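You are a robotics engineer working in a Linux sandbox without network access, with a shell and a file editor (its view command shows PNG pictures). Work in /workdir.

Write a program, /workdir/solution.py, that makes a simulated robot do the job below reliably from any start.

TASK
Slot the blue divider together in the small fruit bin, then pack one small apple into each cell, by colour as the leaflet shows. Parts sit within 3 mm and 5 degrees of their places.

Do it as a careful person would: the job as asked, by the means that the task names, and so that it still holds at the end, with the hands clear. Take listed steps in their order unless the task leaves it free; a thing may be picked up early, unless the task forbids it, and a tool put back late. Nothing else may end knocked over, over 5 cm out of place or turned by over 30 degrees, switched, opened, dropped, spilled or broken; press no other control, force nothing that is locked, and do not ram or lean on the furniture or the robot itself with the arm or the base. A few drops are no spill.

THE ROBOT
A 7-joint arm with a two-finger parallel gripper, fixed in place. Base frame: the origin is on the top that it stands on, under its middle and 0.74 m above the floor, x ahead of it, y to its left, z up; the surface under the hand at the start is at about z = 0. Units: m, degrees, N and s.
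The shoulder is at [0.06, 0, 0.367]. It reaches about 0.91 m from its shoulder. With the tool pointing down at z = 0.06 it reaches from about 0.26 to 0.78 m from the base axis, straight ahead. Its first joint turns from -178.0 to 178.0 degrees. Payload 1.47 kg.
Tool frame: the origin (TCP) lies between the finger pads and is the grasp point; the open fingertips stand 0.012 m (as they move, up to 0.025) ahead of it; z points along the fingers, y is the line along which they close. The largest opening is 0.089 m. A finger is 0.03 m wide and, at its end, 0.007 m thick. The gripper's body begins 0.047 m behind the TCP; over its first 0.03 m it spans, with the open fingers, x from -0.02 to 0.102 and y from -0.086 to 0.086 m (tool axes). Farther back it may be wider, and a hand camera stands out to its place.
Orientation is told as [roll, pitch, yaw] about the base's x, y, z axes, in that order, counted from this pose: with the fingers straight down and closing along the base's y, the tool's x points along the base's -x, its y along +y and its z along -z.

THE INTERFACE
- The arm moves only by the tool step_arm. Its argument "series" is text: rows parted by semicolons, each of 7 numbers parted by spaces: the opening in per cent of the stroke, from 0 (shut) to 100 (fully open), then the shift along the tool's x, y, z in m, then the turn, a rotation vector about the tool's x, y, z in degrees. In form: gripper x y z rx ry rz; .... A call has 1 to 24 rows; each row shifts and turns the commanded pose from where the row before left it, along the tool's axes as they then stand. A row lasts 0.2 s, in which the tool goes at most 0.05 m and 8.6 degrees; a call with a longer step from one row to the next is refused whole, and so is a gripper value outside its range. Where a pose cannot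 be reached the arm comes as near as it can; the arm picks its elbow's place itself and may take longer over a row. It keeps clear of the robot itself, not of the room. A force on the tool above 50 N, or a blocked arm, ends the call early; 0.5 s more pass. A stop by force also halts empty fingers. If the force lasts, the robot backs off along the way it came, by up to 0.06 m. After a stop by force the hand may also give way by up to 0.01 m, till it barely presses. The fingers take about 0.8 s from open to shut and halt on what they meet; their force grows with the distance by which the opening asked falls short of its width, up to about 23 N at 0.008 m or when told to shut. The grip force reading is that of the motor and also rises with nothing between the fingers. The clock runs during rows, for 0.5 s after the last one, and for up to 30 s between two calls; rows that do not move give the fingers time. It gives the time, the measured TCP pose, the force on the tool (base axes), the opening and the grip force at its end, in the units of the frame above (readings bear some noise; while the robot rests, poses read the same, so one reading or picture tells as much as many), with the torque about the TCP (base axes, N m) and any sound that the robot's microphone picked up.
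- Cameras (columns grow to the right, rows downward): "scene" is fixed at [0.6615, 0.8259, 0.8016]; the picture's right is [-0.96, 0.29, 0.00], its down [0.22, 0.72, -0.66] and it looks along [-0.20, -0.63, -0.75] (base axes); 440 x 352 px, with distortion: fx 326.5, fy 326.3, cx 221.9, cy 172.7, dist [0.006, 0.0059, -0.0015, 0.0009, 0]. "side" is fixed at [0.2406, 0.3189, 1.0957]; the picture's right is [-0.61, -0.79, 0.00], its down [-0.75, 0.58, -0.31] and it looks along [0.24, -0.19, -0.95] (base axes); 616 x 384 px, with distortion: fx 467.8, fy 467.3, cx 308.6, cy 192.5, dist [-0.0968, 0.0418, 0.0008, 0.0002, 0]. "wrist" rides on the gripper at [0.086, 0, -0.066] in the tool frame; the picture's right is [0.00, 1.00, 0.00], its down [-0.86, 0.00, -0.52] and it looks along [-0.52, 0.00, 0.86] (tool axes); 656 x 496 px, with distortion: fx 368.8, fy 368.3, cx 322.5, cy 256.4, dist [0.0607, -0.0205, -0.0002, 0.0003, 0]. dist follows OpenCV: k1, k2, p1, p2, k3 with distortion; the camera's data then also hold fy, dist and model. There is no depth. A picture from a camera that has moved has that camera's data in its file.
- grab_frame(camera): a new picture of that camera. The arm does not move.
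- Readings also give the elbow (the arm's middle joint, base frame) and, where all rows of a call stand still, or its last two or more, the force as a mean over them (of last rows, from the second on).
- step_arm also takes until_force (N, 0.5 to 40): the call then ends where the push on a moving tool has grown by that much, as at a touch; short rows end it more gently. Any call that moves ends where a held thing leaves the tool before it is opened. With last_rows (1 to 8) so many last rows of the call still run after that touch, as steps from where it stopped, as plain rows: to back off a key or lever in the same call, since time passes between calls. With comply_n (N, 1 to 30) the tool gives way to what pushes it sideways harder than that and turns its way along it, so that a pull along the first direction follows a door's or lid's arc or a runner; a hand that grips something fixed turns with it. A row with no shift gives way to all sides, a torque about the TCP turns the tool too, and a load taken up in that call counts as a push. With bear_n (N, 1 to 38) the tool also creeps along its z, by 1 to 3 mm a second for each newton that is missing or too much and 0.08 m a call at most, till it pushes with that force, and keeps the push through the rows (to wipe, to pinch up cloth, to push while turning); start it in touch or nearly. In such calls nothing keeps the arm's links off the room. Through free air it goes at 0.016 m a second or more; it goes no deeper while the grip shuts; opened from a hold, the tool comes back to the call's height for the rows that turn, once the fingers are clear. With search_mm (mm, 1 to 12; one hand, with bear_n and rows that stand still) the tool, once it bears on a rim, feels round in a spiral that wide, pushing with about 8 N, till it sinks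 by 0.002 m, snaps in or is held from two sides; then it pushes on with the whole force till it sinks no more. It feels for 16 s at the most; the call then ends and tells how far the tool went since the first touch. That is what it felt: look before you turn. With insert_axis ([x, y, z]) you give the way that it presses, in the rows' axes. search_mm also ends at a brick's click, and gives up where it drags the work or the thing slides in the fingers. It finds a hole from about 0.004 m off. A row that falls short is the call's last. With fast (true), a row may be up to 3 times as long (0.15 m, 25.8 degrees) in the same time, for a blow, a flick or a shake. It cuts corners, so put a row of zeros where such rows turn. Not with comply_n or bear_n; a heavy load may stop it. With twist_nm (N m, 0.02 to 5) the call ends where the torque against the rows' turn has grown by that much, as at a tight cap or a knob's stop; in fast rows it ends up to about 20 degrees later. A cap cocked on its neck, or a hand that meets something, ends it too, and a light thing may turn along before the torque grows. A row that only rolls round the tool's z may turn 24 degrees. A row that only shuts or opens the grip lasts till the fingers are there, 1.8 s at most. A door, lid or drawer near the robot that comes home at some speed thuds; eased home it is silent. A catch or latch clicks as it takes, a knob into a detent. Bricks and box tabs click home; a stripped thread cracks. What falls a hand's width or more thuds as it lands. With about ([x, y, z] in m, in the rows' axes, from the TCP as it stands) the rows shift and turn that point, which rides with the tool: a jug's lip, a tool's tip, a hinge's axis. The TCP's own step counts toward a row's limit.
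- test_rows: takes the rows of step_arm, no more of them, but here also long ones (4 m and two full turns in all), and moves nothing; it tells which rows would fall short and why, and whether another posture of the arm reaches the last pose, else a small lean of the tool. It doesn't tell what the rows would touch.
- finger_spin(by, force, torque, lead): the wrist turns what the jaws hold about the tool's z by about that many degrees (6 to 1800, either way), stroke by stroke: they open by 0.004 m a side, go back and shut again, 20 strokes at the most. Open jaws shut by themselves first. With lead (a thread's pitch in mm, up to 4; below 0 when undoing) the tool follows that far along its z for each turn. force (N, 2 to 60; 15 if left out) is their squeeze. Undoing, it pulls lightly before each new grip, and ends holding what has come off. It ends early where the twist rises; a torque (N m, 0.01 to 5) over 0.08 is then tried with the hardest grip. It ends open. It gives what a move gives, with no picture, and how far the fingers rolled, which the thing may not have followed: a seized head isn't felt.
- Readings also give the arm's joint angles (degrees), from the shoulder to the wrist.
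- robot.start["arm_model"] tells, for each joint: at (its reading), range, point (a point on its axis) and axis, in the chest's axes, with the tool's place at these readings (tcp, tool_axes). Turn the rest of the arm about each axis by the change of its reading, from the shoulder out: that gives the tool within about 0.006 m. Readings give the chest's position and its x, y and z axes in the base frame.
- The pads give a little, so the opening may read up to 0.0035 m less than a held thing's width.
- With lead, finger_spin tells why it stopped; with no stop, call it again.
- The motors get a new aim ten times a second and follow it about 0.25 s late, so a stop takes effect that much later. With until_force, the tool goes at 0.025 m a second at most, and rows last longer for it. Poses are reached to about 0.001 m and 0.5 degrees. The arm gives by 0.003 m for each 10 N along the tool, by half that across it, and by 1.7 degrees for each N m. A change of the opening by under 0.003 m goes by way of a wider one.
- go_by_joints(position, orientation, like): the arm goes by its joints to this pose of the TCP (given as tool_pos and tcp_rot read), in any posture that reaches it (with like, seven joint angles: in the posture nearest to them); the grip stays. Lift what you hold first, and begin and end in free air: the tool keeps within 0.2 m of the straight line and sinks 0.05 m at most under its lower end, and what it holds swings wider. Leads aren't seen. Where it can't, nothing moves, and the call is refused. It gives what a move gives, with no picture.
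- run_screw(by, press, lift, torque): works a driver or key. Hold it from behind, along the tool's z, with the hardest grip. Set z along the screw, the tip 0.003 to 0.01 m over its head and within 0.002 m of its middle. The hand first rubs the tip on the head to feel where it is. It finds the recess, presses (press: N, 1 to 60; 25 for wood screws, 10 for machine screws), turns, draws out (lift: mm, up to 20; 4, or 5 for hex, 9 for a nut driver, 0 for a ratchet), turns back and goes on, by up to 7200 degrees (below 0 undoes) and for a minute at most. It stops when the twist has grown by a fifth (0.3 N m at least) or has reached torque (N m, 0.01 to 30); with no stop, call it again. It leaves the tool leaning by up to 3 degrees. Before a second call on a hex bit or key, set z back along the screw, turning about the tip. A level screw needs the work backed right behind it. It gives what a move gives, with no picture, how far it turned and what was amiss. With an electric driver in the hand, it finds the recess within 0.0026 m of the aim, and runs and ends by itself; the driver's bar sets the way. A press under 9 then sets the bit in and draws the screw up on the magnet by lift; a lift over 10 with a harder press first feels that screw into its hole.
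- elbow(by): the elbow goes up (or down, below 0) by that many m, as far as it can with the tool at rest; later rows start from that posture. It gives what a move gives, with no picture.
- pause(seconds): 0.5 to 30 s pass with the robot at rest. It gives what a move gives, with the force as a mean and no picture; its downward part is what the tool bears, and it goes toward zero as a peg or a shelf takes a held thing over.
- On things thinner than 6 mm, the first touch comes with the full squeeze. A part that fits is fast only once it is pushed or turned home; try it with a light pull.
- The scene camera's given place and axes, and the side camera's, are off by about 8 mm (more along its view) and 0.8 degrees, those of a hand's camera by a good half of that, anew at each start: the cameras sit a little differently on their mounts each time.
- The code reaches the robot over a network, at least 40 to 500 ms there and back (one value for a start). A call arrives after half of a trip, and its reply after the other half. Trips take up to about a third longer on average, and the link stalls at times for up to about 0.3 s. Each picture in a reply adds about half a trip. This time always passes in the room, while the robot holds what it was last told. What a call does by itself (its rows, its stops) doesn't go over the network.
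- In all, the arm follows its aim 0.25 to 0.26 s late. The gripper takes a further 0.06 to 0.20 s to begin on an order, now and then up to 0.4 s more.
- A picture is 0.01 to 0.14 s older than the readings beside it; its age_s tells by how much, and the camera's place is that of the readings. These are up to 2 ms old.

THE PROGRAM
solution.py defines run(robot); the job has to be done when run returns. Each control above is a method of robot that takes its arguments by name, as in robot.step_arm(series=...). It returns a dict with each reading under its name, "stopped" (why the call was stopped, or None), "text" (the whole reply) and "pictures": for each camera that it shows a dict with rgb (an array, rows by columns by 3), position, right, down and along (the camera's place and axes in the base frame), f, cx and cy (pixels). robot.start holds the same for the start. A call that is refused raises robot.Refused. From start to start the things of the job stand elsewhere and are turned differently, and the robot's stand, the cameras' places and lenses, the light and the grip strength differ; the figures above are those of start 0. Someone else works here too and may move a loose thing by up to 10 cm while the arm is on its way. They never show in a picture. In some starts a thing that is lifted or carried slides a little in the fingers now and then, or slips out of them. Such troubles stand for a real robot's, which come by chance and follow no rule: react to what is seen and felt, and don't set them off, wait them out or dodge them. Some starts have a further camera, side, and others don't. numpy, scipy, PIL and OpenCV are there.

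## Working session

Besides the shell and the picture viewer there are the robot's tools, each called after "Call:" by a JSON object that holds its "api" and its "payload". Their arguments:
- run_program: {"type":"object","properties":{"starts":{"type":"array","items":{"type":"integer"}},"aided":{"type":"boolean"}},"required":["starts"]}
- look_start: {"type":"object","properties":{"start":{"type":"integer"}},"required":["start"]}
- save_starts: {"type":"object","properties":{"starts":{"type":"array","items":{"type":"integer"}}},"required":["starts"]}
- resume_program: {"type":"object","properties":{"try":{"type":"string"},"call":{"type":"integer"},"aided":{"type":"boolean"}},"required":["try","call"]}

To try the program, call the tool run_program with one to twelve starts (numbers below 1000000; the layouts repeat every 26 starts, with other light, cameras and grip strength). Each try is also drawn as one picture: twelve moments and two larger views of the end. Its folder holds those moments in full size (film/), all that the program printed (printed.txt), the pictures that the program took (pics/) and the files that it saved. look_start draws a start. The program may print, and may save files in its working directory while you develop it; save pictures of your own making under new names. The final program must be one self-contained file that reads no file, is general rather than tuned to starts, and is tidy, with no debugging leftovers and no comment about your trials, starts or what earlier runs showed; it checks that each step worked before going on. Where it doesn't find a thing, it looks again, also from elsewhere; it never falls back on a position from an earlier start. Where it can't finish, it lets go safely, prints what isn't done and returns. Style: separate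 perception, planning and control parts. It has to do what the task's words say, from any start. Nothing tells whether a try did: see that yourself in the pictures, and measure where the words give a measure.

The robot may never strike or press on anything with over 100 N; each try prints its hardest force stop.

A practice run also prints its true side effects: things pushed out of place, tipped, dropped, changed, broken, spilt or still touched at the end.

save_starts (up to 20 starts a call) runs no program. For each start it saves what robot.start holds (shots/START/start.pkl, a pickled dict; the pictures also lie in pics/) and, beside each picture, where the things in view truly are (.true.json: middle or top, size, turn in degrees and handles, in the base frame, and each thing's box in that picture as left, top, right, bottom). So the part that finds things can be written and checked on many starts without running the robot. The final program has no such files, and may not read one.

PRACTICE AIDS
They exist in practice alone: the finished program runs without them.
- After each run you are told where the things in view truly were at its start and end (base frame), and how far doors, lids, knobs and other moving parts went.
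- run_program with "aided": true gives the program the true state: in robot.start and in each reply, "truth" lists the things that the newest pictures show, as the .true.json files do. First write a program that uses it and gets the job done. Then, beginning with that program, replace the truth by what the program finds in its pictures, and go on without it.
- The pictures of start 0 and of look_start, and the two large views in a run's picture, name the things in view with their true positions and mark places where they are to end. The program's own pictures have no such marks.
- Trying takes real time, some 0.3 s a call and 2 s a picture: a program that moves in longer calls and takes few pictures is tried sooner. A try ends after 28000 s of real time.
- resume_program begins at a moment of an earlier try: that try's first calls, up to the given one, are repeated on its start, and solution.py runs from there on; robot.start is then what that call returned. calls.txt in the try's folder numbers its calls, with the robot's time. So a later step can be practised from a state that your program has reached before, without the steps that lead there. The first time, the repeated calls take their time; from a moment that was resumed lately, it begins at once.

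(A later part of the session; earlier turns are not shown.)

```bash
cd /workdir && cat src/00_head.py src/20_plan.py
```

```text
"""Slot the divider together in the fruit bin and pack the apples as the leaflet shows.

The parts of this file: shapes of the things, perception, planning, control, the job.
Units are metres, degrees and newtons; places are in the base frame unless told otherwise.
"""
import contextlib
import functools
import itertools
from collections import Counter, namedtuple

import cv2
import numpy as np
from scipy.ndimage import map_coordinates
from scipy.optimize import least_squares, minimize
from scipy.spatial.transform import Rotation

# ======================================================================================
# Shapes of the things
# ======================================================================================

# The bin's frame: origin under its middle, x along its long sides.
BIN_OUTER = np.array([0.1438, 0.1288])    # half sizes of the rim
BIN_INNER = np.array([0.1322, 0.1172])
BIN_RIM = 0.055
BIN_FLOOR = 0.005
GROOVES = np.array([0.044, 0.039])        # their distances from the middle
CELL_PITCH = np.array([0.0884, 0.0784])

# A strip's frame: origin in its middle, x along it, z up.
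STRIP_LENGTH = {"long": 0.262, "short": 0.232}
STRIP_HEIGHT = 0.040
STRIP_THICKNESS = 0.003
STRIP_CHAMFER = (0.003, 0.005)
NOTCHES = {"long": (0.044, 1), "short": (0.039, -1)}     # from the middle; in the top or bottom edge
RACK_FLOOR = 0.010
RACK_POSTS, RACK_POST_HEIGHT = (0.07, 0.09), 0.016       # they hold a strip this far from its middle

APPLE_RADIUS = 0.027
APPLE_MIDDLE = 0.0255                     # height of an apple's middle over what it rests on
APPLE_BULGE = 0.0045                      # it is widest this far above its middle
TRAY_FLOOR = 0.004
APPLE_COLOURS = ("red", "yellow", "green")

# The leaflet's frame: origin in the middle of its foot, x to the reader's right, y away from
# the reader. Places on its sheet are (to the right, up the sheet).
LEAFLET_WIDTH, LEAFLET_SHEET, LEAFLET_DEPTH, LEAFLET_LEAN = 0.420, 0.308, 0.199, 30.7
SKETCHES = [(x, 0.196) for x in (-0.1505, -0.05, 0.05, 0.1505)] + [(-0.1505, 0.065), (0.05, 0.077)]
SKETCH_SIDES = np.array([[0.032, -0.0112], [0.0135, 0.025]])     # half sides of a sketched bin
CLOSE_UP, CLOSE_UP_HALF = np.array([-0.05, 0.0645]), np.array([0.049, 0.049])
PLAN, PLAN_HALF = np.array([0.151, 0.071]), np.array([0.045, 0.040])   # the picture "from above"
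STEP_ICONS = ((0.187, 0.2635), (-0.115, 0.132), (-0.0145, 0.132))      # the apple steps' parts

# Boxes, given by their lowest and highest corners.
PLATE = ((-0.140, -0.126, 0.068), (0.140, 0.217, 0.102))      # the arm stands on it
POLE = ((-0.130, 0.120, 0.0), (-0.035, 0.215, 1.2))
COLUMN = ((-0.010, -0.075, 0.0), (0.130, 0.075, 0.44))

LOW_THINGS = 0.060                        # all but the leaflet and the robot end below this

SIDES = np.array([-1, 1])
UP = np.array([0.0, 0.0, 1.0])
TOOL_DOWN = np.diag([-1.0, 1.0, -1.0])


class Setback(Exception):
    """A step did not work out; it may be tried again after a new look."""


class OutOfReach(Setback):
    """No pose or route was found that the arm reaches and that keeps it clear of things."""


class Unfinished(Exception):
    """A step that the job depends on could not be done."""


class Pose(namedtuple("Pose", "p R")):
    """A frame: its origin, and its axes as columns."""

    def apply(self, points):
        return np.asarray(points, float) @ self.R.T + self.p

    def local(self, points):
        return (np.asarray(points, float) - self.p) @ self.R

    def __matmul__(self, other):
        return Pose(self.apply(other.p), self.R @ other.R)

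    def inverse(self):
        return Pose(-self.p @ self.R, self.R.T)

    def shifted(self, by):
        return Pose(self.p + by, self.R)

    def at_height(self, z):
        return self.shifted((z - self.p[2]) * UP)

    @property
    def heading(self):
        return bearing(self.R[:, 0])


def turn_by(vector):
    return cv2.Rodrigues(np.radians(np.asarray(vector, float)))[0]


def turn(axis, degrees):
    return turn_by(degrees * np.eye(3)["xyz".index(axis)])


def turn_between(a, b):
    """The rotation vector, in a's axes, that takes the axes a to b."""
    return Rotation.from_matrix(a.T @ b).as_rotvec(degrees=True)


def upright(x, y, z, heading):
    return Pose(np.array([x, y, z], float), turn("z", heading))


def rolled(degrees, about=0.0):
    """A turn about the line along x at the height given."""
    return Pose(about * UP, turn("x", degrees)) @ upright(0, 0, -about, 0)


def roll_of(pose):
    """By how much the frame is turned about its x from having its y level."""
    return np.degrees(np.arctan2(pose.R[2, 1], pose.R[2, 2]))


def unit(v):
    return v / np.linalg.norm(v, axis=-1, keepdims=True)


def bearing(v):
    return np.degrees(np.arctan2(v[1], v[0]))


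def wrap(degrees):
    return (degrees + 180.0) % 360.0 - 180.0


def level_distance(a, b):
    return float(np.linalg.norm((a - b)[:2]))


def turned_like(pose, other):
    """The pose, or the same turned half round, whichever heads more like the other."""
    return pose @ upright(0, 0, 0, 180 * (abs(wrap(pose.heading - other.heading)) > 90))


def grid(*axes):
    return np.array(list(itertools.product(*axes)), float)


def box_distance(points, box):
    low, high = np.array(box)
    over = np.maximum(low - points, points - high)
    return np.linalg.norm(np.maximum(over, 0), axis=-1) + np.minimum(over.max(-1), 0)


def bin_corners():
    rim = grid(BIN_OUTER[0] * SIDES, BIN_OUTER[1] * SIDES, [BIN_RIM])
    return np.vstack([rim, rim * [0.98, 0.98, 0.0]])


def strip_corners(kind):
    x, z, (dx, dz) = STRIP_LENGTH[kind] / 2, STRIP_HEIGHT / 2, STRIP_CHAMFER
    faces = [-STRIP_THICKNESS / 2, STRIP_THICKNESS / 2]
    return np.vstack([grid([-x, x], faces, [dz - z, z - dz]), grid([dx - x, x - dx], faces, [-z, z])])


def strip_face(kind):
    """Points all over a strip."""
    return grid(STRIP_LENGTH[kind] * np.linspace(-0.5, 0.5, 45), [0], STRIP_HEIGHT * np.linspace(-0.5, 0.5, 5))


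def bin_surface():
    """Points all over the bin's floor, the inner and outer faces of its walls and the ribs of its grooves."""
    along, heights = np.linspace(-1, 1, 45), np.linspace(BIN_FLOOR, BIN_RIM, 6)
    floor = grid(along * BIN_INNER[0], along * BIN_INNER[1], [BIN_FLOOR])
    square = np.vstack([grid(along, SIDES, heights), grid(SIDES, along, heights)])
    ribs = [slot.pose.apply(grid((STRIP_LENGTH[slot.kind] / 2 - 0.007) * SIDES, 0.005 * SIDES, [-0.02, 0, 0.02]))
            for slot in SLOTS]
    return np.vstack([floor, square * [*BIN_INNER, 1], square * [*BIN_OUTER, 1], *ribs])


def rack_slot():
    """Points on the rack's floor and posts round a strip that stands in it, in the strip's frame."""
    floor = grid(np.linspace(-0.095, 0.095, 33), np.linspace(-0.024, 0.024, 9), [0])
    along = np.outer(SIDES, np.linspace(*RACK_POSTS, 3)).ravel()
    posts = grid(along, np.linspace(-0.01, 0.01, 5), [RACK_POST_HEIGHT / 2, RACK_POST_HEIGHT])
    return np.vstack([floor, posts]) - STRIP_HEIGHT / 2 * UP


def on_sheet(places):
    """Places on the leaflet's sheet as points in the leaflet's frame."""
    lean = np.radians(LEAFLET_LEAN)
    return np.asarray(places, float) @ np.array([[1, 0, 0], [0, np.sin(lean), np.cos(lean)]])


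Slot = namedtuple("Slot", "kind pose")    # where a strip belongs, in the bin's frame
SLOTS = ([Slot("long", upright(0, y, BIN_FLOOR + STRIP_HEIGHT / 2, 0)) for y in GROOVES[1] * SIDES]
         + [Slot("short", upright(x, 0, BIN_FLOOR + STRIP_HEIGHT / 2, 90)) for x in GROOVES[0] * SIDES])
CELLS = list(itertools.product((-1, 0, 1), repeat=2))


def cell_middle(cell):
    """Where the middle of a cell's apple belongs, in the bin's frame."""
    return np.append(CELL_PITCH * cell, BIN_FLOOR + APPLE_MIDDLE)


def cell_at(point):
    return min(CELLS, key=lambda cell: level_distance(cell_middle(cell), point))


# ======================================================================================
# Planning
# ======================================================================================

SHOULDER = np.array([0.06, 0.0])
OPEN = 0.089
CAMERA_PLACE = np.array([0.086, 0.0, -0.066])
TRAVEL_HEIGHT = 0.14
MARGIN = 0.010

STRIP_GRIP_DEPTH = 0.024      # how far the fingertips reach down a strip
STRIP_OPENING = 0.034
APPLE_IN_HAND = 0.013         # how far an apple's middle is ahead of the TCP
APPLE_OPENING = 0.070
CELL_OPENING = 0.058


class Grasp(namedtuple("Grasp", "pose in_hand opening bend", defaults=[np.zeros(3)])):
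    """How to take a thing: the tool's pose, the thing's pose in the tool, the opening, and the
    shift that the thing needs before it can go straight up."""

    @property
    def near(self):
        """The pose on the way in that is just clear of the thing."""
        return self.pose.shifted(-0.045 * self.pose.R[:, 2])

    @property
    def high(self):
        return self.near.at_height(self.pose.p[2] + 0.09)

    @property
    def lift(self):
        return way_up(self.bend)

    @property
    def poses(self):
        return [self.pose, self.near, self.high, *[self.pose.shifted(by) for by in self.lift[::2]]]


def fingertip(opening):
    """How far the fingertips stand ahead of the TCP."""
    return float(np.interp(opening, [0.0, 0.018, 0.036, 0.062, OPEN], [0.0247, 0.0252, 0.0245, 0.0206, 0.0124]))


def tool_axes(yaw, lean=(0.0, 0.0, 0.0)):
    """The tool pointing down at a yaw, then leaned by a level rotation vector."""
    return turn_by(lean) @ turn("z", yaw) @ TOOL_DOWN


def azimuth(point):
    return bearing(point[:2] - SHOULDER)


def in_work_area(points):
    return (points[..., 0] > -0.2) & (np.abs(np.linalg.norm(points[..., :2], axis=-1) - 0.6) < 0.44)


def to_polar(pose):
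    """Azimuth, radius, height, wrist turn and the two parts of the lean, as the shoulder sees them."""
    around = azimuth(pose.p)
    axis = np.cross(-UP, pose.R[:, 2])
    lean = axis * np.degrees(np.arccos(np.clip(-pose.R[2, 2], -1, 1))) / max(np.linalg.norm(axis), 1e-9)
    yaw = Pose(pose.p, turn_by(-lean) @ pose.R @ TOOL_DOWN).heading
    return np.array([around, np.linalg.norm(pose.p[:2] - SHOULDER), pose.p[2], wrap(180 + around - yaw),
                     *(lean @ turn("z", around))[:2]])


def wrist_turn(pose):
    """About how far the last joint is turned from its middle."""
    return wrap(180 + azimuth(pose.p) - bearing(pose.R[:, 1]) + 90)


def from_polar(polar):
    around, radius, z, wrist, lean_x, lean_y = polar
    axes = turn("z", around)
    place = np.append(SHOULDER, z) + radius * axes[:, 0]
    return Pose(place, tool_axes(180 + around - wrist, axes @ [lean_x, lean_y, 0]))


def ready_pose(near):
    """A pose in the open air, not far round from the one given."""
    around, _, _, wrist, _, _ = to_polar(near)
    return from_polar([around, 0.36, 0.36, 90 * np.sign(wrist), 0, 0])


def way_up(bend):
    """Shifts that lead a thing out of its place, the last one clear of everything."""
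    return np.array([bend, [*bend[:2], 0.045], [*bend[:2], 0.095 + bend[2] / 2]])


def polyline(corners):
    """Points along straight lines from the origin through the corners."""
    return np.vstack([np.linspace(a, b, 5) for a, b in zip([np.zeros(3), *corners], corners)])


def finger_boxes(opening):
    tip, half = fingertip(opening), opening / 2
    parts = [(0.015, 0.0066, tip - 0.042, tip),                   # plate
             (0.0075, 0.0137, tip - 0.042, tip - 0.0085),         # rib on its back
             (0.018, 0.020, -0.047, tip - 0.042)]                 # knuckle
    return ([((-x, half, z0), (x, half + thick, z1)) for x, thick, z0, z1 in parts]
            + [((-x, -half - thick, z0), (x, -half, z1)) for x, thick, z0, z1 in parts])


def body_boxes(opening):
    span = float(np.interp(opening, [0.0, 0.034, OPEN], [0.045, 0.053, 0.087]))
    return [((-0.020, -span, -0.085), (0.020, span, -0.047)),     # linkage
            ((-0.040, -0.065, -0.160), (0.040, 0.065, -0.075)),   # housing
            ((0.068, -0.020, -0.105), (0.104, 0.020, -0.055)),    # camera
            ((0.040, -0.020, -0.160), (0.122, 0.020, -0.082)),    # its back and bracket
            ((-0.075, -0.030, -0.170), (-0.040, 0.030, -0.090)),  # box on the other side
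            ((-0.050, -0.050, -0.300), (0.050, 0.050, -0.160))]   # wrist


def box_points(boxes):
    return np.vstack([grid(*[np.linspace(a, b, 2 + int((b - a) / 0.04)) for a, b in zip(*box)]) for box in boxes])


@functools.lru_cache
def finger_edges(opening):
    return np.vstack([grid(*np.array([low, high]).T[:2], np.linspace(low[2], high[2], 12))
                      for low, high in finger_boxes(opening)])


def finger_room(pose, opening, cell):
    """How far the fingers keep from the walls of a cell, with the tool's pose in the bin's frame."""
    points, gaps = pose.apply(finger_edges(opening)), []
    for axis, side in itertools.product((0, 1), SIDES):
        if cell[axis] == side:
            wall, top = BIN_INNER[axis], BIN_RIM
        else:
            wall, top = (2 * side * cell[axis] + 1) * GROOVES[axis] - STRIP_THICKNESS / 2, BIN_FLOOR + STRIP_HEIGHT
        gaps.append(np.maximum(wall - side * points[:, axis], points[:, 2] - top).min())
    return min(gaps)


def hand_room(poses, opening, clutter):
    """How far the hand keeps from the table and from the clutter's points in all of the poses."""
    clutter = clutter[np.linalg.norm(clutter - poses[0].p, axis=1) < 0.16]
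    points = np.vstack([pose.local(clutter) for pose in poses] + [[9, 9, 9]])
    gaps = [box_distance(points, box).min() for box in finger_boxes(opening) + body_boxes(opening)]
    return min(*gaps, poses[0].apply(finger_edges(opening))[:, 2].min())


def strip_hold(offset=0.0, lean=0.0):
    """The pose in the tool of a strip that is held by its top edge, off its middle and leaning along it."""
    reach = STRIP_GRIP_DEPTH / 2
    hand = Pose(np.array([offset, 0, reach]), turn("y", lean) @ TOOL_DOWN) @ upright(0, 0, reach - fingertip(0), 0)
    return hand.inverse() @ upright(0, 0, STRIP_GRIP_DEPTH - STRIP_HEIGHT / 2, 0)


def between_posts(in_hand):
    """Whether fingers that hold a strip so keep clear of the rack's posts, even if they lean across it."""
    along, _, up = in_hand.local(finger_edges(0)).T
    return np.abs(along[up + STRIP_HEIGHT / 2 < RACK_POST_HEIGHT + 0.01]).max() < RACK_POSTS[0] - 0.004


def corner_chords(bin_pose):
    """Frames on the bin's rim whose x runs across a corner and whose y points out of the bin."""
    return [bin_pose @ upright(*sides * (BIN_INNER - 0.04), BIN_RIM, bearing(sides) - 90)
            for sides in grid(SIDES, SIDES)]


def apple_hold(lean, offset=0.0):
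    """The pose in the tool of an upright apple that is held with the tool leaning."""
    return Pose(np.array([offset, 0, APPLE_IN_HAND + 0.0001 * abs(lean)]), (turn("y", lean) @ TOOL_DOWN).T)


class Kinematics:
    """The arm's joints for tool poses, with the elbow kept upright."""

    LOW = np.array([-170, -110, -45, 30, -150, -85, -162])
    HIGH = np.array([170, 112, 45, 177, 150, 170, 162])
< truncated lines 389-526 >
...OutOfReach("no way to %s was found" % purpose)

    @staticmethod
    def can(plan, *arguments):
        try:
            plan(*arguments)
        except OutOfReach:
            return False
        return True

    def view_pose(self, target, distance, near, facing=UP, lean_cost=0.03, turn_cost=0.012, opening=OPEN, load=None):
        """A pose, like near if it can be, whose camera sees the target squarely, clear of the fingers."""
        sight = np.array([-np.sin(np.radians(22)), 0.0, np.cos(np.radians(22))])
        leans = [np.zeros(3)] + [size * turn("z", way)[:, 0] for size in (11, 22, 33) for way in range(0, 360, 30)]
        wrists = np.append(np.arange(-150, 151, 30), to_polar(near)[3])
        options = []
        for wrist, lean in itertools.product(wrists, leans):
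            yaw = 180 + azimuth(target) - wrist
            R = tool_axes(yaw, turn("z", yaw) @ lean)
            pose = Pose(target - R @ (CAMERA_PLACE + distance * sight), R)
            slant = np.degrees(np.arccos(np.clip(-facing @ R @ sight, -1, 1)))
            line = target + np.linspace(0.03, 0.15, 9)[:, None] * (R @ -sight)
            hidden = max(0.0, APPLE_RADIUS - box_distance(line, PLATE).min()) / 0.005
            cramped = max(0.0, 0.27 - np.linalg.norm(pose.apply([0, 0, -0.28])[:2] - SHOULDER)) / 0.03
            cost = ((slant / 12) ** 2 + hidden + cramped
                    + lean_cost * np.linalg.norm(lean) + turn_cost * abs(wrist - wrists[-1]))
            options.append((cost, [pose], pose))
        return self.cheapest("look at it", options, opening, load, True, 2 * MARGIN)

    def past_plate(self, points, margin, bends):
        """The first of the bends with which a thing's way up keeps its points off the plate; or None."""
        return next((bend for bend in bends
                     if box_distance(points + polyline(way_up(bend))[:, None], PLATE).min() > margin), None)

    def times_tried(self, pose):
        """How many of the grasps so far were like this one."""
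        return sum(level_distance(pose.p, other.p) < 0.02 and np.trace(pose.R.T @ other.R) > 2.92
                   for other in self.tried)

    def option(self, cost, grasp):
        """The grasp as an option to choose from; it costs more each time that it has been tried."""
        return cost + 3 * self.times_tried(grasp.pose), grasp.poses, grasp

    def slide_past_plate(self, strip):
        """The shift along itself that a strip needs before it can go up past the plate."""
        slides = [by * side * strip.pose.R[:, 0] + min(by, 0.005) * UP
                  for by in np.arange(0, 0.13, 0.005) for side in SIDES]
        bend = self.past_plate(strip.pose.apply(strip_face(strip.kind)), 0.006, slides)
        if bend is None:
            raise OutOfReach("the strip is under the plate")
        return bend

    def strip_grasp(self, strip, target):
        """How to take a strip from the rack so that it can be put at the target.

        To reach far, the tool leans along the strip or grips a long one off its middle. It leans
        across the strip only where that is not enough.
        """
        bend, options = self.slide_past_plate(strip), []
        hinge = strip.pose.apply([0, 0, STRIP_HEIGHT / 2]) - STRIP_GRIP_DEPTH * UP
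        offsets = (0, -0.025, 0.025, -0.047, 0.047) if strip.kind == "long" else (0,)
        for offset, along in itertools.product(offsets, range(-36, 37, 6)):
            in_hand = strip_hold(offset, along)
            if not between_posts(in_hand) or not self.can(self.strip_placing, in_hand, strip.kind, target):
                continue
            for half_turn, across in itertools.product((0, 180), range(-40, 41, 2)):
                leaning = upright(*hinge, strip.pose.heading + half_turn) @ rolled(across)
                pose = leaning @ upright(0, 0, STRIP_GRIP_DEPTH - STRIP_HEIGHT / 2, 0) @ in_hand.inverse()
                if across * (pose.R[:2, 1] @ (hinge[:2] - SHOULDER)) < 0:
                    continue
                grasp = Grasp(pose, in_hand, STRIP_OPENING, bend)
                cost = 4 * abs(across) + abs(along) + 500 * abs(offset) + 0.02 * abs(wrist_turn(pose))
                options.append(self.option(cost, grasp))
        return self.cheapest("take the strip", options, STRIP_OPENING, floor=RACK_FLOOR + STRIP_HEIGHT)

    def scoop_grasp(self, strip, target, clutter):
        """How to take a stray strip by its top edge.

        One finger goes under that edge, and rolls the strip up about the other edge as it closes.
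        """
        roll, bend, options = roll_of(strip.pose), self.slide_past_plate(strip), []
        for offset in (0, -0.02, 0.02, -0.06, 0.06) if strip.kind == "long" else (0,):
            in_hand = strip_hold(offset)
            if not self.can(self.strip_placing, in_hand, strip.kind, target):
                continue
            for half_turn, rise in itertools.product((0, 180), range(0, 46, 5)):
                pose = strip.pose @ rolled(-rise, -STRIP_HEIGHT / 2) @ upright(0, 0, 0, half_turn) @ in_hand.inverse()
                grasp = Grasp(pose, in_hand, 0.016 + 2 * STRIP_HEIGHT * np.sin(np.radians(rise)), bend)
                room = hand_room([pose, grasp.near], grasp.opening, clutter) if roll - rise < 56 else 0.0
                if room > 0.002:
                    cost = 0.1 * rise + 100 * abs(offset) + 0.01 * abs(wrist_turn(pose)) - 1000 * min(room, 0.008)
                    options.append(self.option(cost, grasp))
        return self.cheapest("take the strip by its top edge", options, APPLE_OPENING, floor=0.02)

    def edge_grasp(self, strip, clutter):
        """How to take a stray strip from above, between its two long edges."""
        level, bend, options = strip.pose @ rolled(-roll_of(strip.pose)), self.slide_past_plate(strip), []
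        corners = strip.pose.apply(strip_corners(strip.kind))
        offsets = np.linspace(-1, 1, 13) * (STRIP_LENGTH[strip.kind] / 2 - 0.02)
        for offset, half_turn, across, along in itertools.product(offsets, (0, 180), range(-30, 31, 5), (0, -20, 20)):
            hand = level @ upright(offset, 0, 0, half_turn) @ Pose(np.zeros(3), turn("x", across) @ TOOL_DOWN)
            _, wide, deep = hand.local(corners).max(0)
            opening = 2 * wide + 0.009
            tip = hand @ upright(0, 0, deep - STRIP_THICKNESS, 0) @ Pose(np.zeros(3), turn("y", along))
            clear = tip @ upright(0, 0, -fingertip(opening) - 0.015 * abs(np.sin(np.radians(along))), 0)
            pose = clear @ upright(0, 0, 0.008, 0)
            grasp = Grasp(pose, pose.inverse() @ strip.pose, opening, bend)
            below = hand_room([clear], opening, clutter)
            beside = hand_room([clear @ upright(0, 0, -0.01, 0), grasp.near], opening, clutter) if below > 0 else 0.0
            if beside > 0.002:
                cost = (0.1 * abs(across) + 0.3 * abs(along) + 40 * abs(offset) + 0.01 * abs(wrist_turn(pose))
                        - 3000 * min(below, 0.003) - 1500 * min(beside, 0.007))
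                options.append(self.option(cost / 2, grasp))
        return self.cheapest("take the strip by its edges", options, CELL_OPENING, floor=0.02)

    def corner_placing(self, strip, in_hand, bin_pose, target, clutter):
        """The tool's pose that lays the held stray strip over a corner of the bin, ready to be scooped up."""
        options, roll = [], roll_of(strip.pose)
        corners = strip_corners(strip.kind)
        for chord in corner_chords(bin_pose):
            held, flat = (chord.shifted(-rolled(by).apply(corners)[:, 2].min() * UP) @ rolled(by) for by in (roll, 90))
            pose = held @ in_hand.inverse()
            over_rim = clutter[clutter[:, 2] > chord.p[2] + 0.001]
            room = box_distance(flat.local(over_rim), (corners.min(0), corners.max(0)))
            if self.can(self.scoop_grasp, Strip(strip.kind, flat), target, clutter):
                cost = 0.01 * abs(wrist_turn(pose)) - 300 * room.min(initial=0.02)
                options.append((cost, [pose, pose.shifted(0.11 * UP)], pose))
        return self.cheapest("lay the strip down", options, CELL_OPENING, in_hand.apply(strip_face(strip.kind)))

    def strip_placing(self, in_hand, kind, *targets):
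        """The tool's pose that puts the held strip at one of the targets, either way round."""
        poses = [target @ upright(0, 0, 0, half_turn) @ in_hand.inverse()
                 for target in targets for half_turn in (0, 180)]
        options = [(abs(wrist_turn(pose)), [pose, pose.shifted(0.11 * UP)], pose) for pose in poses]
        return self.cheapest("set the strip down", options, STRIP_OPENING, in_hand.apply(strip_corners(kind)))

    def pressing(self, edge):
        """The tool's pose with the shut fingertips on a frame's origin, across its x."""
        options = []
        for quarter_turn, lean in itertools.product((90, -90), range(-30, 31, 10)):
            R = edge.R @ turn("y", lean) @ turn("z", quarter_turn) @ TOOL_DOWN
            pose = Pose(edge.p - fingertip(0) * R[:, 2] + 0.007 * abs(np.sin(np.radians(lean))) * UP, R)
            options.append((abs(lean) + 0.02 * abs(wrist_turn(pose)), [pose, pose.shifted(0.05 * UP)], pose))
        return self.cheapest("press on it", options, 0.0, floor=0.02)

    def apple_grasp(self, apple, others, fixtures, bin_pose, cell):
        """How to take an apple so that it can be set into the cell.

        The fingers close across the apple's narrow side and between its neighbours if they can.
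        """
        neighbours = np.array([other.middle for other in others] + [[9, 9, 9]])
        fixtures = fixtures[np.linalg.norm(fixtures - apple.middle, axis=1) < 0.07]
        holds = [(lean, 0) for lean in range(-35, 36, 5)] + [(lean, -0.008) for lean in (-10, -15, -20)]
        options = []
        for lean, offset in holds:
            in_hand = apple_hold(lean, offset)
            if not self.can(self.apple_placing, in_hand, bin_pose, cell):
                continue
            for yaw in range(0, 360, 10):
                pose = upright(*apple.middle, yaw) @ in_hand.inverse()
                back = unit(1e-6 - pose.R[:, 2] * [1, 1, 0])
                bends = np.outer(np.arange(0, 0.041, 0.004), back + UP)
                bend = self.past_plate(apple.middle, APPLE_RADIUS + 0.003, bends)
                if bend is None:
                    continue
                grasp = Grasp(pose, in_hand, APPLE_OPENING, bend)
                ways = (([grasp.near.p - pose.p], APPLE_OPENING), (grasp.lift[:2], 2 * APPLE_RADIUS))
                gap = min(box_distance(pose.local(neighbours - polyline(way)[:, None]), box).min()
                          for way, opening in ways for box in finger_boxes(opening)) - APPLE_RADIUS
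                if len(fixtures):
                    gap = min(gap, hand_room([pose, grasp.near], APPLE_OPENING, fixtures))
                cost = (0.25 * abs(lean) + 400 * abs(offset) + 100 * bend[2] + 1000 * max(0, 0.008 - gap)
                        + 300 * np.ptp(apple.outline @ pose.R[:2, 1]) + 0.012 * abs(wrist_turn(pose)))
                options.append(self.option(cost, grasp))
        return self.cheapest("take the apple", options, APPLE_OPENING)

    def cell_grasp(self, apple, bin_pose, source, cell):
        """How to take an apple that lies in the source cell, so that it can be set into the cell.

        The fingers come down between it and the walls, and draw it to their middle as they close.
        """
        place, options = bin_pose.local(apple.middle), []
        for lean in range(-15, 16, 5):
            if not self.can(self.apple_placing, apple_hold(lean), bin_pose, cell):
                continue
            for yaw, share in itertools.product(range(0, 360, 10), (0, 0.4, 0.7, 1)):
                local = upright(*(place + share * (cell_middle(source) - place)), yaw) @ apple_hold(lean).inverse()
                offset, aside, _ = local.local(place)
                spare = finger_room(local, CELL_OPENING, source)
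                needed = np.abs(apple.outline @ (bin_pose @ local).R[:2, 1]).max() + abs(aside) - CELL_OPENING / 2
                wider = np.clip((spare + needed) / 2, None, spare - 0.001)
                if wider > -0.002 and abs(offset) < 0.009:
                    pose = bin_pose @ local
                    grasp = Grasp(pose, apple_hold(lean, offset), CELL_OPENING + 2 * wider)
                    cost = 1000 * (needed - spare) + 200 * abs(offset) + 0.2 * abs(lean) + 0.005 * abs(wrist_turn(pose))
                    options.append(self.option(cost, grasp))
        return self.cheapest("take the apple again", options, APPLE_OPENING)

    def apple_placing(self, in_hand, bin_pose, cell):
        """The tool's pose that sets the held apple into the cell, and how wide the fingers may open there."""
        options = []
        for yaw in range(0, 360, 5):
            local = upright(*cell_middle(cell), yaw) @ in_hand.inverse()
            spare = finger_room(local, CELL_OPENING, cell)
            if spare > -0.001:
                pose = bin_pose @ local
                options.append((0.01 * abs(wrist_turn(pose)) - 1000 * spare, [pose, pose.shifted(0.11 * UP)],
                                (pose, CELL_OPENING + 2 * spare)))
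        return self.cheapest("put the apple in", options, CELL_OPENING)


def strip_relief(push, torque, kind, over_ribs):
    """A small move, in a strip's own axes, that frees it of what it meets on its way down; or None.

    The push and the torque act on its middle. An end may meet the bin's rim, or lower down the
    ribs of its groove, whose bevels then push it the right way.
    """
    resting_end = -np.sign(torque[1]) * (abs(torque[1]) > 0.15)
    if abs(push[0]) > 2.6:
        return upright(0.001 * np.sign(push[0]), 0, 0, 0)
    if not resting_end:
        return None
    if over_ribs:
        return upright(-0.0015 * resting_end, 0, 0, 0)
    if abs(torque[2]) < 0.05:
        raise Setback("an end of the strip stands beside its groove")
    aside = 0.001 * np.sign(torque[2])
    return upright(0, resting_end * aside / 2, 0, np.degrees(aside / STRIP_LENGTH[kind]))


def is_perched(apple):
    return apple.middle[2] > BIN_FLOOR + APPLE_MIDDLE + 0.015


def next_apple_move(plan, cells, packed, off_middle):
    """The cell that an apple is to come from (None: from outside) and its cell; None if all is done."""
    free = [cell for cell in cells if cell not in packed]
    for cell, apple in packed.items():
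        homes = [home for home in free if plan[home] == apple.colour]
        if is_perched(apple) and free:
            return cell, (homes + free)[0]
        if apple.colour != plan[cell] and homes:
            return cell, homes[0]
        if cell in off_middle:
            return cell, cell
    if free:
        return None, free[0]
    if any(apple.colour != plan[cell] for cell, apple in packed.items()):
        raise Unfinished("apples of the wrong colour fill each other's cells")
    return None
```

```bash
cd /workdir && sed -n 168,318p src/20_plan.py
```

```text
class Kinematics:
    """The arm's joints for tool poses, with the elbow kept upright."""

    LOW = np.array([-170, -110, -45, 30, -150, -85, -162])
    HIGH = np.array([170, 112, 45, 177, 150, 170, 162])
    EASE = np.array([1, 1, 0.3, 1, 1, 1, 1])

    def __init__(self, start):
        model, chest = start["arm_model"], np.array(start["chest position"], float)
        self.at = np.array(model["at"], float)
        self.points = np.array(model["point"], float) + chest
        self.axes = unit(np.array(model["axis"], float))
        self.tool = Pose(np.array(model["tcp"], float) + chest, np.array(model["tool_axes"], float).T)

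    def forward(self, joints):
        """For rows of joint angles: the tool's place and axes, and each joint's point and axis."""
        R, t = np.tile(np.eye(3), (len(joints), 1, 1)), np.zeros((len(joints), 3))
        points, axes = [], []
        for i in range(7):
            points.append(R @ self.points[i] + t)
            axes.append(R @ self.axes[i])
            R = R @ Rotation.from_rotvec(np.radians(joints[:, i:i + 1] - self.at[i]) * self.axes[i]).as_matrix()
            t = points[-1] - R @ self.points[i]
        return R @ self.tool.p + t, R @ self.tool.R, np.stack(points, 1), np.stack(axes, 1)

    def solve(self, poses):
        """Joint angles for each pose, whether they reach it within range, and the joints' points."""
        p, R = np.array([pose.p for pose in poses]), np.array([pose.R for pose in poses])
        polar = np.array([to_polar(pose) for pose in poses])
        far = np.clip((polar[:, 1] - 0.3) / 0.45, 0, 1)
        zero = np.zeros(len(poses))
        joints = np.column_stack([polar[:, 0], 70 * far - 10, zero, 155 - 85 * far, zero, 45 + zero, polar[:, 3]])
        for _ in range(25):
            place, axes, points, lines = self.forward(joints)
            error = np.hstack([p - place, 0.2 * Rotation.from_matrix(R @ axes.transpose(0, 2, 1)).as_rotvec()])
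            J = np.concatenate([np.cross(lines, place[:, None] - points), 0.2 * lines], -1) * self.EASE[:, None]
            step = np.linalg.solve(J @ J.transpose(0, 2, 1) + 2e-5 * np.eye(7), J @ error[..., None])[..., 0]
            step = np.degrees(step) * self.EASE
            joints += step * np.minimum(1, 20 / (np.abs(step).max(1, keepdims=True) + 1e-9))
        reached = (np.linalg.norm(error, axis=1) < 0.0005) & ((joints > self.LOW) & (joints < self.HIGH)).all(1)
        return joints, reached & (np.abs(polar[:, 3]) < 165), points


class Planner:
    """Chooses poses and routes that the arm reaches and that keep it off the room."""

    def __init__(self, start):
        self.kinematics = Kinematics(start)
        self.leaflet = None
        self.leaflet_margin = 0.0
        self.tried = []

    def room_distance(self, points):
        distance = np.minimum.reduce([box_distance(points, box) for box in (PLATE, POLE, COLUMN)])
        return np.minimum(distance, self.leaflet_distance(points))

    def leaflet_distance(self, points):
        """How far the points keep from the leaflet and from the unseen room behind it."""
        lean = np.radians(LEAFLET_LEAN)
        top = LEAFLET_SHEET * np.cos(lean)
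        if self.leaflet is None:
            return np.maximum(points[..., 2] - top, 0.45 - np.hypot(points[..., 0], points[..., 1]))
        x, y, z = np.moveaxis(self.leaflet.local(points), -1, 0)
        sides = [np.abs(x) - LEAFLET_WIDTH / 2, z - top, y - LEAFLET_DEPTH, z * np.sin(lean) - y * np.cos(lean)]
        return np.minimum(np.maximum.reduce(sides) - self.leaflet_margin, LEAFLET_DEPTH - 0.05 - y)

    def room_corners(self):
        corners = grid(*np.array(PLATE).T)
        if self.leaflet is None:
            return corners
        sheet = grid(LEAFLET_WIDTH * np.array([-0.5, 0.5]), np.linspace(0, LEAFLET_SHEET, 12))
        return np.vstack([corners, self.leaflet.apply(on_sheet(sheet))])

    def clearance(self, poses, opening, load=None, travelling=False, floor=LOW_THINGS):
        """For each pose, how far the hand, its load and the forearm keep from things; -1 if out of reach."""
        _, reached, joints = self.kinematics.solve(poses)
        fingers, body = box_points(finger_boxes(opening)), box_points(body_boxes(opening))
        corners = self.room_corners()
        corners = np.array([pose.local(corners) for pose in poses])
        if load is not None:
            fingers = np.vstack([fingers, load])
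        fingers, body = (np.array([pose.apply(part) for pose in poses]) for part in (fingers, body))
        forearm = joints[:, 4:5] + np.linspace(0, 1, 6)[:, None] * (joints[:, 3:4] - joints[:, 4:5])
        gaps = [self.room_distance(fingers), self.room_distance(body), self.leaflet_distance(forearm) - 0.06,
                forearm[..., 2] - 0.06 - LOW_THINGS, body[..., 2] - floor + MARGIN]
        gaps += [box_distance(corners, box) for box in finger_boxes(opening) + body_boxes(opening)]
        if travelling:
            gaps.append(fingers[..., 2] - LOW_THINGS)
        return np.where(reached, np.min([gap.min(1) for gap in gaps], axis=0), -1.0)

    def route(self, start, goal, opening, load=None):
        """Poses that lead from start to goal: round the shoulder, higher or closer in where needed."""
        ends = to_polar(start), to_polar(goal)
        needed = min(2 * MARGIN, self.clearance([start, goal], opening, load, True).clip(0.004).min() - 0.002)
        best = None
        for height, widest in sorted(itertools.product((0, 0.19, 0.25, 0.35), (1, 0.6, 0.5, 0.42, 0.35)),
                                     key=lambda way: way[0] + 1 - way[1]):
            keys = [ends[0]]
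            for end in ends:
                key = end.copy()
                key[1], key[2] = np.clip(end[1], 0.3 if height else 0, widest), max(end[2], height)
                key[4:] *= end[1] <= widest
                keys.append(key)
            path = self.polar_path(keys + [ends[1]])
            gap = self.clearance(path[min(1, len(path) - 1):], opening, load, True).min()
            if gap >= needed:
                return path
            if best is None or gap > best[0]:
                best = gap, path
        if best[0] < 0:
            raise OutOfReach("no clear way for the arm was found")
        return best[1]

    @staticmethod
    def polar_path(keys):
        path = []
        for a, b in zip(keys, keys[1:]):
            d = np.abs(b - a)
            length = np.linalg.norm([np.radians(d[0]) * max(a[1], b[1]), d[1], d[2]])
            angle = np.hypot((b[0] - a[0]) - (b[3] - a[3]), np.hypot(d[4], d[5]) + np.radians(d[0]) * 40)
            count = int(np.ceil(max(length / 0.042, angle / 7.5) - 1e-6))
            path += [from_polar(a + (b - a) * k / count) for k in range(1, count + 1)]
        return path or [from_polar(keys[-1])]

    def posture(self, pose):
        """The joint angles for the pose with the elbow upright."""
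        return self.kinematics.solve([pose])[0][0]

    def can_swing(self, joints, other_joints):
        places, axes, _, _ = self.kinematics.forward(np.linspace(joints, other_joints, 9))
        return self.clearance([Pose(*pair) for pair in zip(places, axes)], OPEN, travelling=True).min() > MARGIN

    def cheapest(self, purpose, options, opening, load=None, travelling=False, margin=MARGIN, floor=LOW_THINGS):
        """Of (cost, poses, result) options, the result of the cheapest whose poses are all clear."""
        options = sorted(options, key=lambda option: option[0])
        for first in range(0, len(options), 60):
            batch = options[first:first + 60]
            gaps = self.clearance([pose for _, poses, _ in batch for pose in poses], opening, load, travelling, floor)
            parts = np.split(gaps, np.cumsum([len(poses) for _, poses, _ in batch])[:-1])
            for part, (_, _, result) in zip(parts, batch):
                if part.min() >= margin:
                    return result
        raise OutOfReach("no way to %s was found" % purpose)

    @staticmethod
    def can(plan, *arguments):
        try:
            plan(*arguments)
        except OutOfReach:
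            return False
```

```bash
cd /workdir && cat src/30_move.py; sed -n 1,330p src/40_job.py
```

```text
# ======================================================================================
# Control
# ======================================================================================

class Arm:
    """Moves the tool through poses.

    Rows count from the pose that was last commanded, and the arm follows that pose only to within
    a dead band. So the commanded pose is tracked, and drawn gently towards the measured one.
    """

    DEAD_BAND = np.array([0.0006] * 3 + [0.3] * 3)

    def __init__(self, robot):
        self.robot = robot
        self.opening = OPEN
        self.take(robot.start)

    def take(self, reply, aim=None):
        axes = Rotation.from_euler("xyz", reply["tcp_rot"], degrees=True).as_matrix()
        self.pose = Pose(np.array(reply["tool_pos"], float), axes @ TOOL_DOWN)
        self.joints = np.array(reply["joint angles"], float)
        self.wrench = np.array([reply["ft_force"], reply["torque"]], float)
        self.width = reply["gripper_width"]
        self.stopped = reply.get("stopped")
        if aim is None or self.stopped:
            self.aim = self.pose
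        else:
            error = self.error_from(aim)
            change = error - 0.7 * np.clip(error, -self.DEAD_BAND, self.DEAD_BAND)
            self.aim = aim @ Pose(change[:3], turn_by(change[3:]))

    def error_from(self, goal):
        return np.append(goal.local(self.pose.p), turn_between(goal.R, self.pose.R))

    def send(self, poses, **stops):
        """Runs through the poses; false if the robot stopped early."""
        for first in range(0, len(poses), 24):
            rows, last = [], self.aim
            for pose in poses[first:first + 24]:
                row = [100 * min(self.opening / OPEN, 1), *last.local(pose.p), *turn_between(last.R, pose.R)]
                rows.append(" ".join("%.5f" % number for number in row))
                last = pose
            self.take(self.robot.step_arm(series=";".join(rows), **stops), last)
            if self.stopped:
                return False
        return True

    def path(self, *legs):
        """The poses of straight moves, each given as (goal, length of a row)."""
        poses = [self.aim]
        for goal, step in legs:
            start = poses[-1]
            rotation = turn_between(start.R, goal.R)
            count = int(np.ceil(max(np.linalg.norm(goal.p - start.p) / step, np.linalg.norm(rotation) / 7.5, 1)))
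            poses += [Pose(start.p + (goal.p - start.p) * k / count, start.R @ turn_by(rotation * k / count))
                      for k in range(1, count + 1)]
        return poses[1:]

    def follow(self, poses):
        if not self.send(poses + poses[-1:]):
            raise Setback("the arm stopped: %s" % self.stopped)

    def move(self, goal, step=0.04):
        self.follow(self.path((goal, step)))

    def rise(self, by, step=0.02):
        self.move(self.aim.shifted(by * UP), step)

    def settle(self, goal):
        """Moves to the goal and corrects what is left over beyond the dead band."""
        for _ in range(3):
            self.move(goal, 0.025)
            if (np.abs(self.error_from(goal)) < 1.2 * self.DEAD_BAND).all():
                return
        if (np.abs(self.error_from(goal)) > 5 * self.DEAD_BAND).any():
            raise Setback("the arm fell short of its goal")

    def probe(self, goal, force):
        """Moves gently to the goal and rests there, so that the wrench is a mean; true if it was stopped."""
        poses = self.path((goal, 0.002))
        return not self.send(poses + poses[-1:] * 4, until_force=force)

    def feel(self, force, *legs):
        """Makes the straight moves till something pushes back with the force; true if it did.

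        A touch counts once it is felt twice at the same place.
        """
        poses, touch = self.path(*legs), None
        while not self.send(poses, until_force=force):
            if touch is not None and np.linalg.norm(self.pose.p - touch) < 0.002:
                return True
            touch = self.pose.p
            passed = np.argmin([np.linalg.norm(pose.p - touch) for pose in poses])
            poses = poses[min(passed + 1, len(poses) - 1):]
        return False

    def grip(self, opening):
        self.opening = opening
        self.send([self.aim] * 2)

    def take_posture(self, goal, joints):
        """Goes to the goal by the joints, into the posture nearest to those given."""
        angles = Rotation.from_matrix(goal.R @ TOOL_DOWN).as_euler("xyz", degrees=True)
        try:
            self.take(self.robot.go_by_joints(
                position=goal.p.tolist(), orientation=angles.tolist(), like=joints.tolist()))
        except self.robot.Refused:
            self.move(goal)

    def picture(self, camera):
        return self.robot.grab_frame(camera=camera)["pictures"][camera]


# ======================================================================================
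# The job
# ======================================================================================

TRIES = 5
CENTRED = 0.0015              # how far from its cell's middle an apple may be left

# What the hand holds: its pose in the tool, points of its shape, the least opening that it leaves
# and how it was taken.
Load = namedtuple("Load", "in_hand points least_width grasp")


class Scout:
    """Finds the things with the cameras, and keeps track of where they are."""

    def __init__(self, robot, arm, planner):
        self.arm, self.planner = arm, planner
        self.first_pictures = {name: picture for name, picture in robot.start["pictures"].items() if name != "wrist"}
        self.mounts = {}
        self.load = None
        self.bin = self.bin_view = self.strip_left_at = None
        self.racked, self.rack_slots, self.filled_slots = [], [], []
        self.sightings = []

    # ---- looking ---------------------------------------------------------------------

    def travel(self, goal):
        """Moves the tool to the goal through free air. An arm that gets in its own way is set upright first."""
        opening = round(self.arm.width, 3) if self.load else self.arm.opening
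        for _ in range(2):
            poses = self.planner.route(self.arm.aim, goal, opening, self.load and self.load.points)
            if self.arm.send(poses + poses[-1:]):
                return
            if "blocked" not in self.arm.stopped:
                break
            note("!! BLOCKED", self.arm.joints, to_polar(self.arm.pose))
            self.get_ready()
        raise Setback("the arm stopped: %s" % self.arm.stopped)

    def get_ready(self):
        """Takes the arm up into the open air, with its elbow upright."""
        ready = ready_pose(self.arm.pose)
        self.arm.send(self.arm.path((self.arm.pose.at_height(ready.p[2]), 0.04)))
        self.arm.take_posture(ready, self.planner.posture(ready))

    def look(self, camera="wrist"):
        return View(self.arm.picture(camera), self.mounts.get(camera))

    def look_at(self, target, distance, near=None, **wishes):
        if self.load:
            wishes.update(opening=self.arm.width, load=self.load.points)
        else:
            self.arm.opening = OPEN
        goal = self.planner.view_pose(target, distance, near or self.arm.aim, **wishes)
        self.travel(goal)
        if not self.load:
            self.straighten_elbow(goal)
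        return self.look()

    def straighten_elbow(self, here):
        """Swings the elbow upright if it has strayed: here, or in the open air if there is no room here."""
        posture = self.planner.posture(here)
        stray = np.abs(posture - self.arm.joints).max()
        note("  joints", self.arm.joints - posture)
        if stray > 20 and self.planner.can_swing(self.arm.joints, posture):
            self.arm.take_posture(here, posture)
        elif stray > 60:
            note("!! POSTURE")
            self.travel(ready_pose(here))
            self.get_ready()
            self.travel(here)

    def wide_views(self, last_place):
        """Ever more views in which to search for a thing."""
        if last_place is None:
            yield from (View(picture, self.mounts.get(name)) for name, picture in self.first_pictures.items())
        else:
            with contextlib.suppress(Setback):
                yield self.look_at(last_place, 0.45)
        yield from (self.look(name) for name in self.first_pictures)
        for radius, slant, azimuths in ((0.40, 0, (0, 45, 90, -45, -90)), (0.70, 0.7, (-75, -45, -15, 15, 45, 75))):
            for around in azimuths:
                place = from_polar([around, radius, 0, 0, 0, 0]).p
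                with contextlib.suppress(Setback):
                    yield self.look_at(place, 0.48, facing=unit(UP - slant * turn("z", around)[:, 0]))

    def locate(self, what, places, spot, measure):
        """What measure finds at one of the places, or else at one that spot sees in a wide view."""
        wide = (place for view in self.wide_views(places[0] if places else None) for place in spot(view)
                if in_work_area(getattr(place, "p", place)))
        for place in itertools.chain(places, wide):
            try:
                found = measure(place)
            except Setback:
                continue
            if found is not None:
                return found
        raise Unfinished("%s was not found" % what)

    # ---- the first round ---------------------------------------------------------------

    def survey(self):
        """Finds the bin, reads the leaflet and calibrates the cameras."""
        self.get_ready()
        self.bin = self.locate("the bin", [], self.bin_places, self.rough_bin)
        self.align_fixed_cameras()
        leaflet_view, (plan, order) = self.locate("the leaflet", [], self.leaflet_places, self.study_leaflet)
        self.bin, self.mounts["wrist"] = self.locate("the bin", [self.bin.p], self.bin_places, self.calibrate)
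        self.align_fixed_cameras()
        leaflet_view.set_mount(self.mounts["wrist"])
        self.planner.leaflet = spot_leaflet(leaflet_view, self.planner.leaflet.p, 0.025) or self.planner.leaflet
        self.planner.leaflet_margin = 0.002
        self.bin = turned_like(self.bin, self.planner.leaflet)
        note("bin", self.bin.p, self.bin.heading, self.mounts["wrist"], "leaflet", self.planner.leaflet.apply([0, 0.1025, 0]), "".join(c[0] for c in plan.values()), order)
        return plan, order

    def align_fixed_cameras(self):
        for name, picture in self.first_pictures.items():
            self.mounts[name] = align_on_bin(View(picture), self.bin)

    def bin_places(self, view):
        pose = spot_bin(view)
        return [] if pose is None else [pose.p]

    def rough_bin(self, place):
        return spot_bin(self.look_at(place + BIN_RIM * UP, 0.38))

    def calibrate(self, place):
        """The bin's pose and the hand camera's mount, from views round, beside and close over it."""
        side = np.sign(to_polar(self.arm.aim)[3]) or 1.0
        views, rough = [], None
        for wrist, distance, aside in ((90, 0.36, 0), (90, 0.33, 0.12), (90, 0.33, -0.12), (90, 0.2, 0),
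                                       (-90, 0.2, 0), (-90, 0.33, 0.12), (-90, 0.33, -0.12)):
            near = from_polar([azimuth(place), 0.4, 0.3, side * wrist, 0, 0])
            views.append(self.look_at(place + BIN_RIM * UP + aside * near.R[:, 1], distance, near,
                                      turn_cost=0.1, lean_cost=0.3 if distance < 0.25 else 0.03))
            rough = rough or spot_bin(views[0])
            if rough is None:
                return None
            place = rough.p
        return calibrate_on_bin(views, rough)

    def leaflet_places(self, view):
        pose = spot_leaflet(view, self.bin.p, 0.5)
        return [] if pose is None else [pose]

    def study_leaflet(self, rough):
        """A view of the leaflet from the front and what it says; the planner learns its place."""
        self.planner.leaflet, self.planner.leaflet_margin = rough, 0.04
        view = self.look_at(rough.apply(on_sheet([0.03, 0.14])), 0.38, facing=rough.R @ np.cross(*on_sheet(np.eye(2))))
        self.planner.leaflet, self.planner.leaflet_margin = spot_leaflet(view, rough.p, 0.15), 0.015
        reading = self.planner.leaflet and read_leaflet(view, self.planner.leaflet)
        return reading and (view, reading)

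    # ---- the things, as they are now -----------------------------------------------------

    def inspect_bin(self):
        def measure(place):
            view = self.look_at(place * [1, 1, 0] + BIN_RIM * UP, 0.31)
            pose = fit_bin(view, self.bin)
            if pose is None:
                rough = spot_bin(view)
                pose = rough and fit_bin(view, turned_like(rough, self.bin).at_height(self.bin.p[2]))
            return pose and (pose, view)

        before = self.bin  # DEV
        self.bin, self.bin_view = self.locate("the bin", [self.bin.p], self.bin_places, measure)
        note("bin moved", before.local(self.bin.p) * 1000, round(self.bin.heading - before.heading, 2))

    def packed_apples(self):
        """The apples in the bin by their cells: from the last look at it, and closer ones where in doubt."""
        packed = self.apples_by_cell(self.bin_view)
        for cell in CELLS:
            if cell not in packed and not cell_is_empty(self.bin_view, self.bin, cell):
                note("closer look at", cell)
                packed = {**self.apples_by_cell(self.look_at(self.bin.apply(cell_middle(cell)), 0.22)), **packed}
        return packed

    def apples_by_cell(self, view):
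        apples = find_apples(view, self.bin.p[2] + BIN_FLOOR + APPLE_MIDDLE)
        apples.sort(key=lambda apple: len(apple.outline))
        return {cell_at(self.bin.local(apple.middle)): apple for apple in apples if self.in_bin(apple.middle)}

    def packed_apple(self, apple):
        """A packed apple, measured from right above."""
        view = self.look_at(apple.middle, 0.2)
        return measure_apple(view, apple.colour, apple.middle) if bin_is_there(view, self.bin) else None

    def in_bin(self, points):
        return (np.abs(self.bin.local(points)[..., :2]) < BIN_OUTER).all(-1)

    def on_leaflet(self, view, point):
        return behind_leaflet(view, self.planner.leaflet, point)

    def strips_in_place(self):
        return self.racked + [Strip(slot.kind, self.bin @ slot.pose) for slot in self.filled_slots]

    def fixtures(self):
        """Points on the bin, on the rack and on the strips that are in place."""
        strips = [strip.pose.apply(strip_face(strip.kind)) for strip in self.strips_in_place()]
        rack = [slot.apply(rack_slot()) for slot in self.rack_slots]
        return np.vstack([self.bin.apply(bin_surface()), *rack, *strips])

    def clutter(self):
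        """Points on the fixtures and on the apples."""
        ball = APPLE_RADIUS * grid([-0.7, 0, 0.7], [-0.7, 0, 0.7], [0, 1.2])
        return np.vstack([self.fixtures(), *[apple.middle + ball for apple in self.sightings]])

    def racked_strips(self, view):
        """The strips that the view shows standing in the rack; they are remembered for later."""
        strips = find_standing_strips(view, self.bin.p[2] + RACK_FLOOR)
        strips = [strip for strip in strips if not self.in_bin(strip.pose.p)]
        self.racked = [strip for strip in self.racked if not strip_is_gone(view, strip)]
        for strip in strips:
            self.forget_strip(strip)
            offsets = np.abs([strip.pose.local(slot.p) for slot in self.rack_slots] or np.zeros((0, 3)))
            if (offsets[:, 0] > 0.015).any():
                self.rack_slots = []
            if not self.rack_slots or offsets[:, 1].min() > 0.015:
                self.rack_slots.append(upright(*strip.pose.p, strip.pose.heading))
        self.racked += strips
        note("strips", [(s.kind, s.pose.p, round(float(s.pose.heading), 1), round(roll_of(s.pose))) for s in strips])
        return strips

    def forget_strip(self, strip):
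        self.racked = [other for other in self.racked if abs(strip.pose.local(other.pose.p)[1]) > 0.025]

    def stray_strip(self, kind, view, place):
        """The strip of the kind that has fallen near the place, if the view shows one; else None."""
        def outline(view, place, reach):
            def keep(point):
                return level_distance(point, place) < reach and not self.on_leaflet(view, point)

            return stray_outline(view, self.strips_in_place(), self.bin, keep)

        first = outline(view, place, 0.25)
        if first is None:
            return None
        rough = stray_place(first)
        views = [self.look_at(rough.p, 0.34, facing=unit(UP + slant * rough.R[:, 1])) for slant in (0, -0.4, 0.4)]
        for seen in [view] + views:
            self.loose_apples(seen)
            self.racked_strips(seen)
        outlines = list(filter(None, [outline(seen, rough.p, 0.15) for seen in views]))
        return fit_stray_strip(outlines, kind) if len(outlines) > 1 else None

    def find_strip(self, kind):
        """The next strip of the kind: one that fell or was laid down, or else the nearest in the rack."""
        def spot(view):
            def keep(points):
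                near = (np.linalg.norm(points - self.bin.p, axis=1) < 0.6) & in_work_area(points)
                return near & ~self.in_bin(points) & [not self.on_leaflet(view, point) for point in points]

            place = spot_colour(view, "blue", RACK_FLOOR + STRIP_HEIGHT / 2, keep)
            return [] if place is None else [place]

        def measure(place):
            for distance in (0.37, 0.44):
                view = self.look_at(place, distance)
                wanted = [strip for strip in self.racked_strips(view) if strip.kind == kind]
                if self.strip_left_at is not None or (not wanted and distance > 0.4):
                    stray = self.stray_strip(kind, view, place)
                    if stray:
                        return stray
                if wanted:
                    return min(wanted, key=lambda strip: np.linalg.norm(strip.pose.p[:2] - SHOULDER))
                place = ([spotted for spotted in spot(view) if level_distance(spotted, place) < 0.25] + [place])[0]
            return None

        places = [] if self.strip_left_at is None else [self.strip_left_at]
        if self.rack_slots:
            in_rack = [strip.pose for strip in self.racked] or self.rack_slots
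            places += [np.mean([pose.p for pose in in_rack], axis=0), self.bin.p]
        return self.locate("a %s strip" % kind, places, spot, measure)

    def loose_apples(self, view):
        """The apples outside the bin in the view; they are remembered for later."""
        apples = [apple for apple in find_apples(view, self.bin.p[2] + TRAY_FLOOR + APPLE_MIDDLE)
                  if not self.in_bin(apple.middle) and not self.on_leaflet(view, apple.middle)]
        for apple in apples:
            self.forget_apple_at(apple.middle)
        self.sightings += apples
        return apples

    def forget_apple_at(self, place):
        self.sightings = [apple for apple in self.sightings if level_distance(apple.middle, place) > 0.04]

    def find_apple(self, colour):
        """An apple of the colour outside the bin, measured from right above, and its neighbours."""
        def nearest_first(apples):
            places = [apple.middle for apple in apples if apple.colour == colour]
            return sorted(places, key=lambda place: level_distance(place, self.bin.p))

        def measure(place):
            for _ in range(3):
                self.forget_apple_at(place)
                seen = self.loose_apples(self.look_at(place, 0.2))
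                wanted = [apple for apple in seen if apple.colour == colour]
                if not wanted:
                    return None
                apple = min(wanted, key=lambda apple: level_distance(apple.middle, place))
                if level_distance(apple.middle, place) < 0.025:
                    return apple, [other for other in self.sightings if other is not apple]
                place = apple.middle
            return None

        return self.locate("a %s apple" % colour, nearest_first(self.sightings),
                           lambda view: nearest_first(self.loose_apples(view)), measure)


class Job:
    """The steps of the job, each checked before the next."""

    def __init__(self, robot):
        self.arm = Arm(robot)
        self.planner = Planner(robot.start)
        self.scout = Scout(robot, self.arm, self.planner)
        self.centred = {}
        self.left = ["reading the leaflet", "the divider", "packing the apples"]

    def do(self):
        plan, order = self.scout.survey()
        self.left.pop(0)
        self.build_divider()
        self.left.pop(0)
        self.pack_apples(plan, order)
        self.left.pop(0)

    def attempt(self, step, *arguments):
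        """Runs a step and gives its result; after a setback that is None, with the hand empty and clear."""
```

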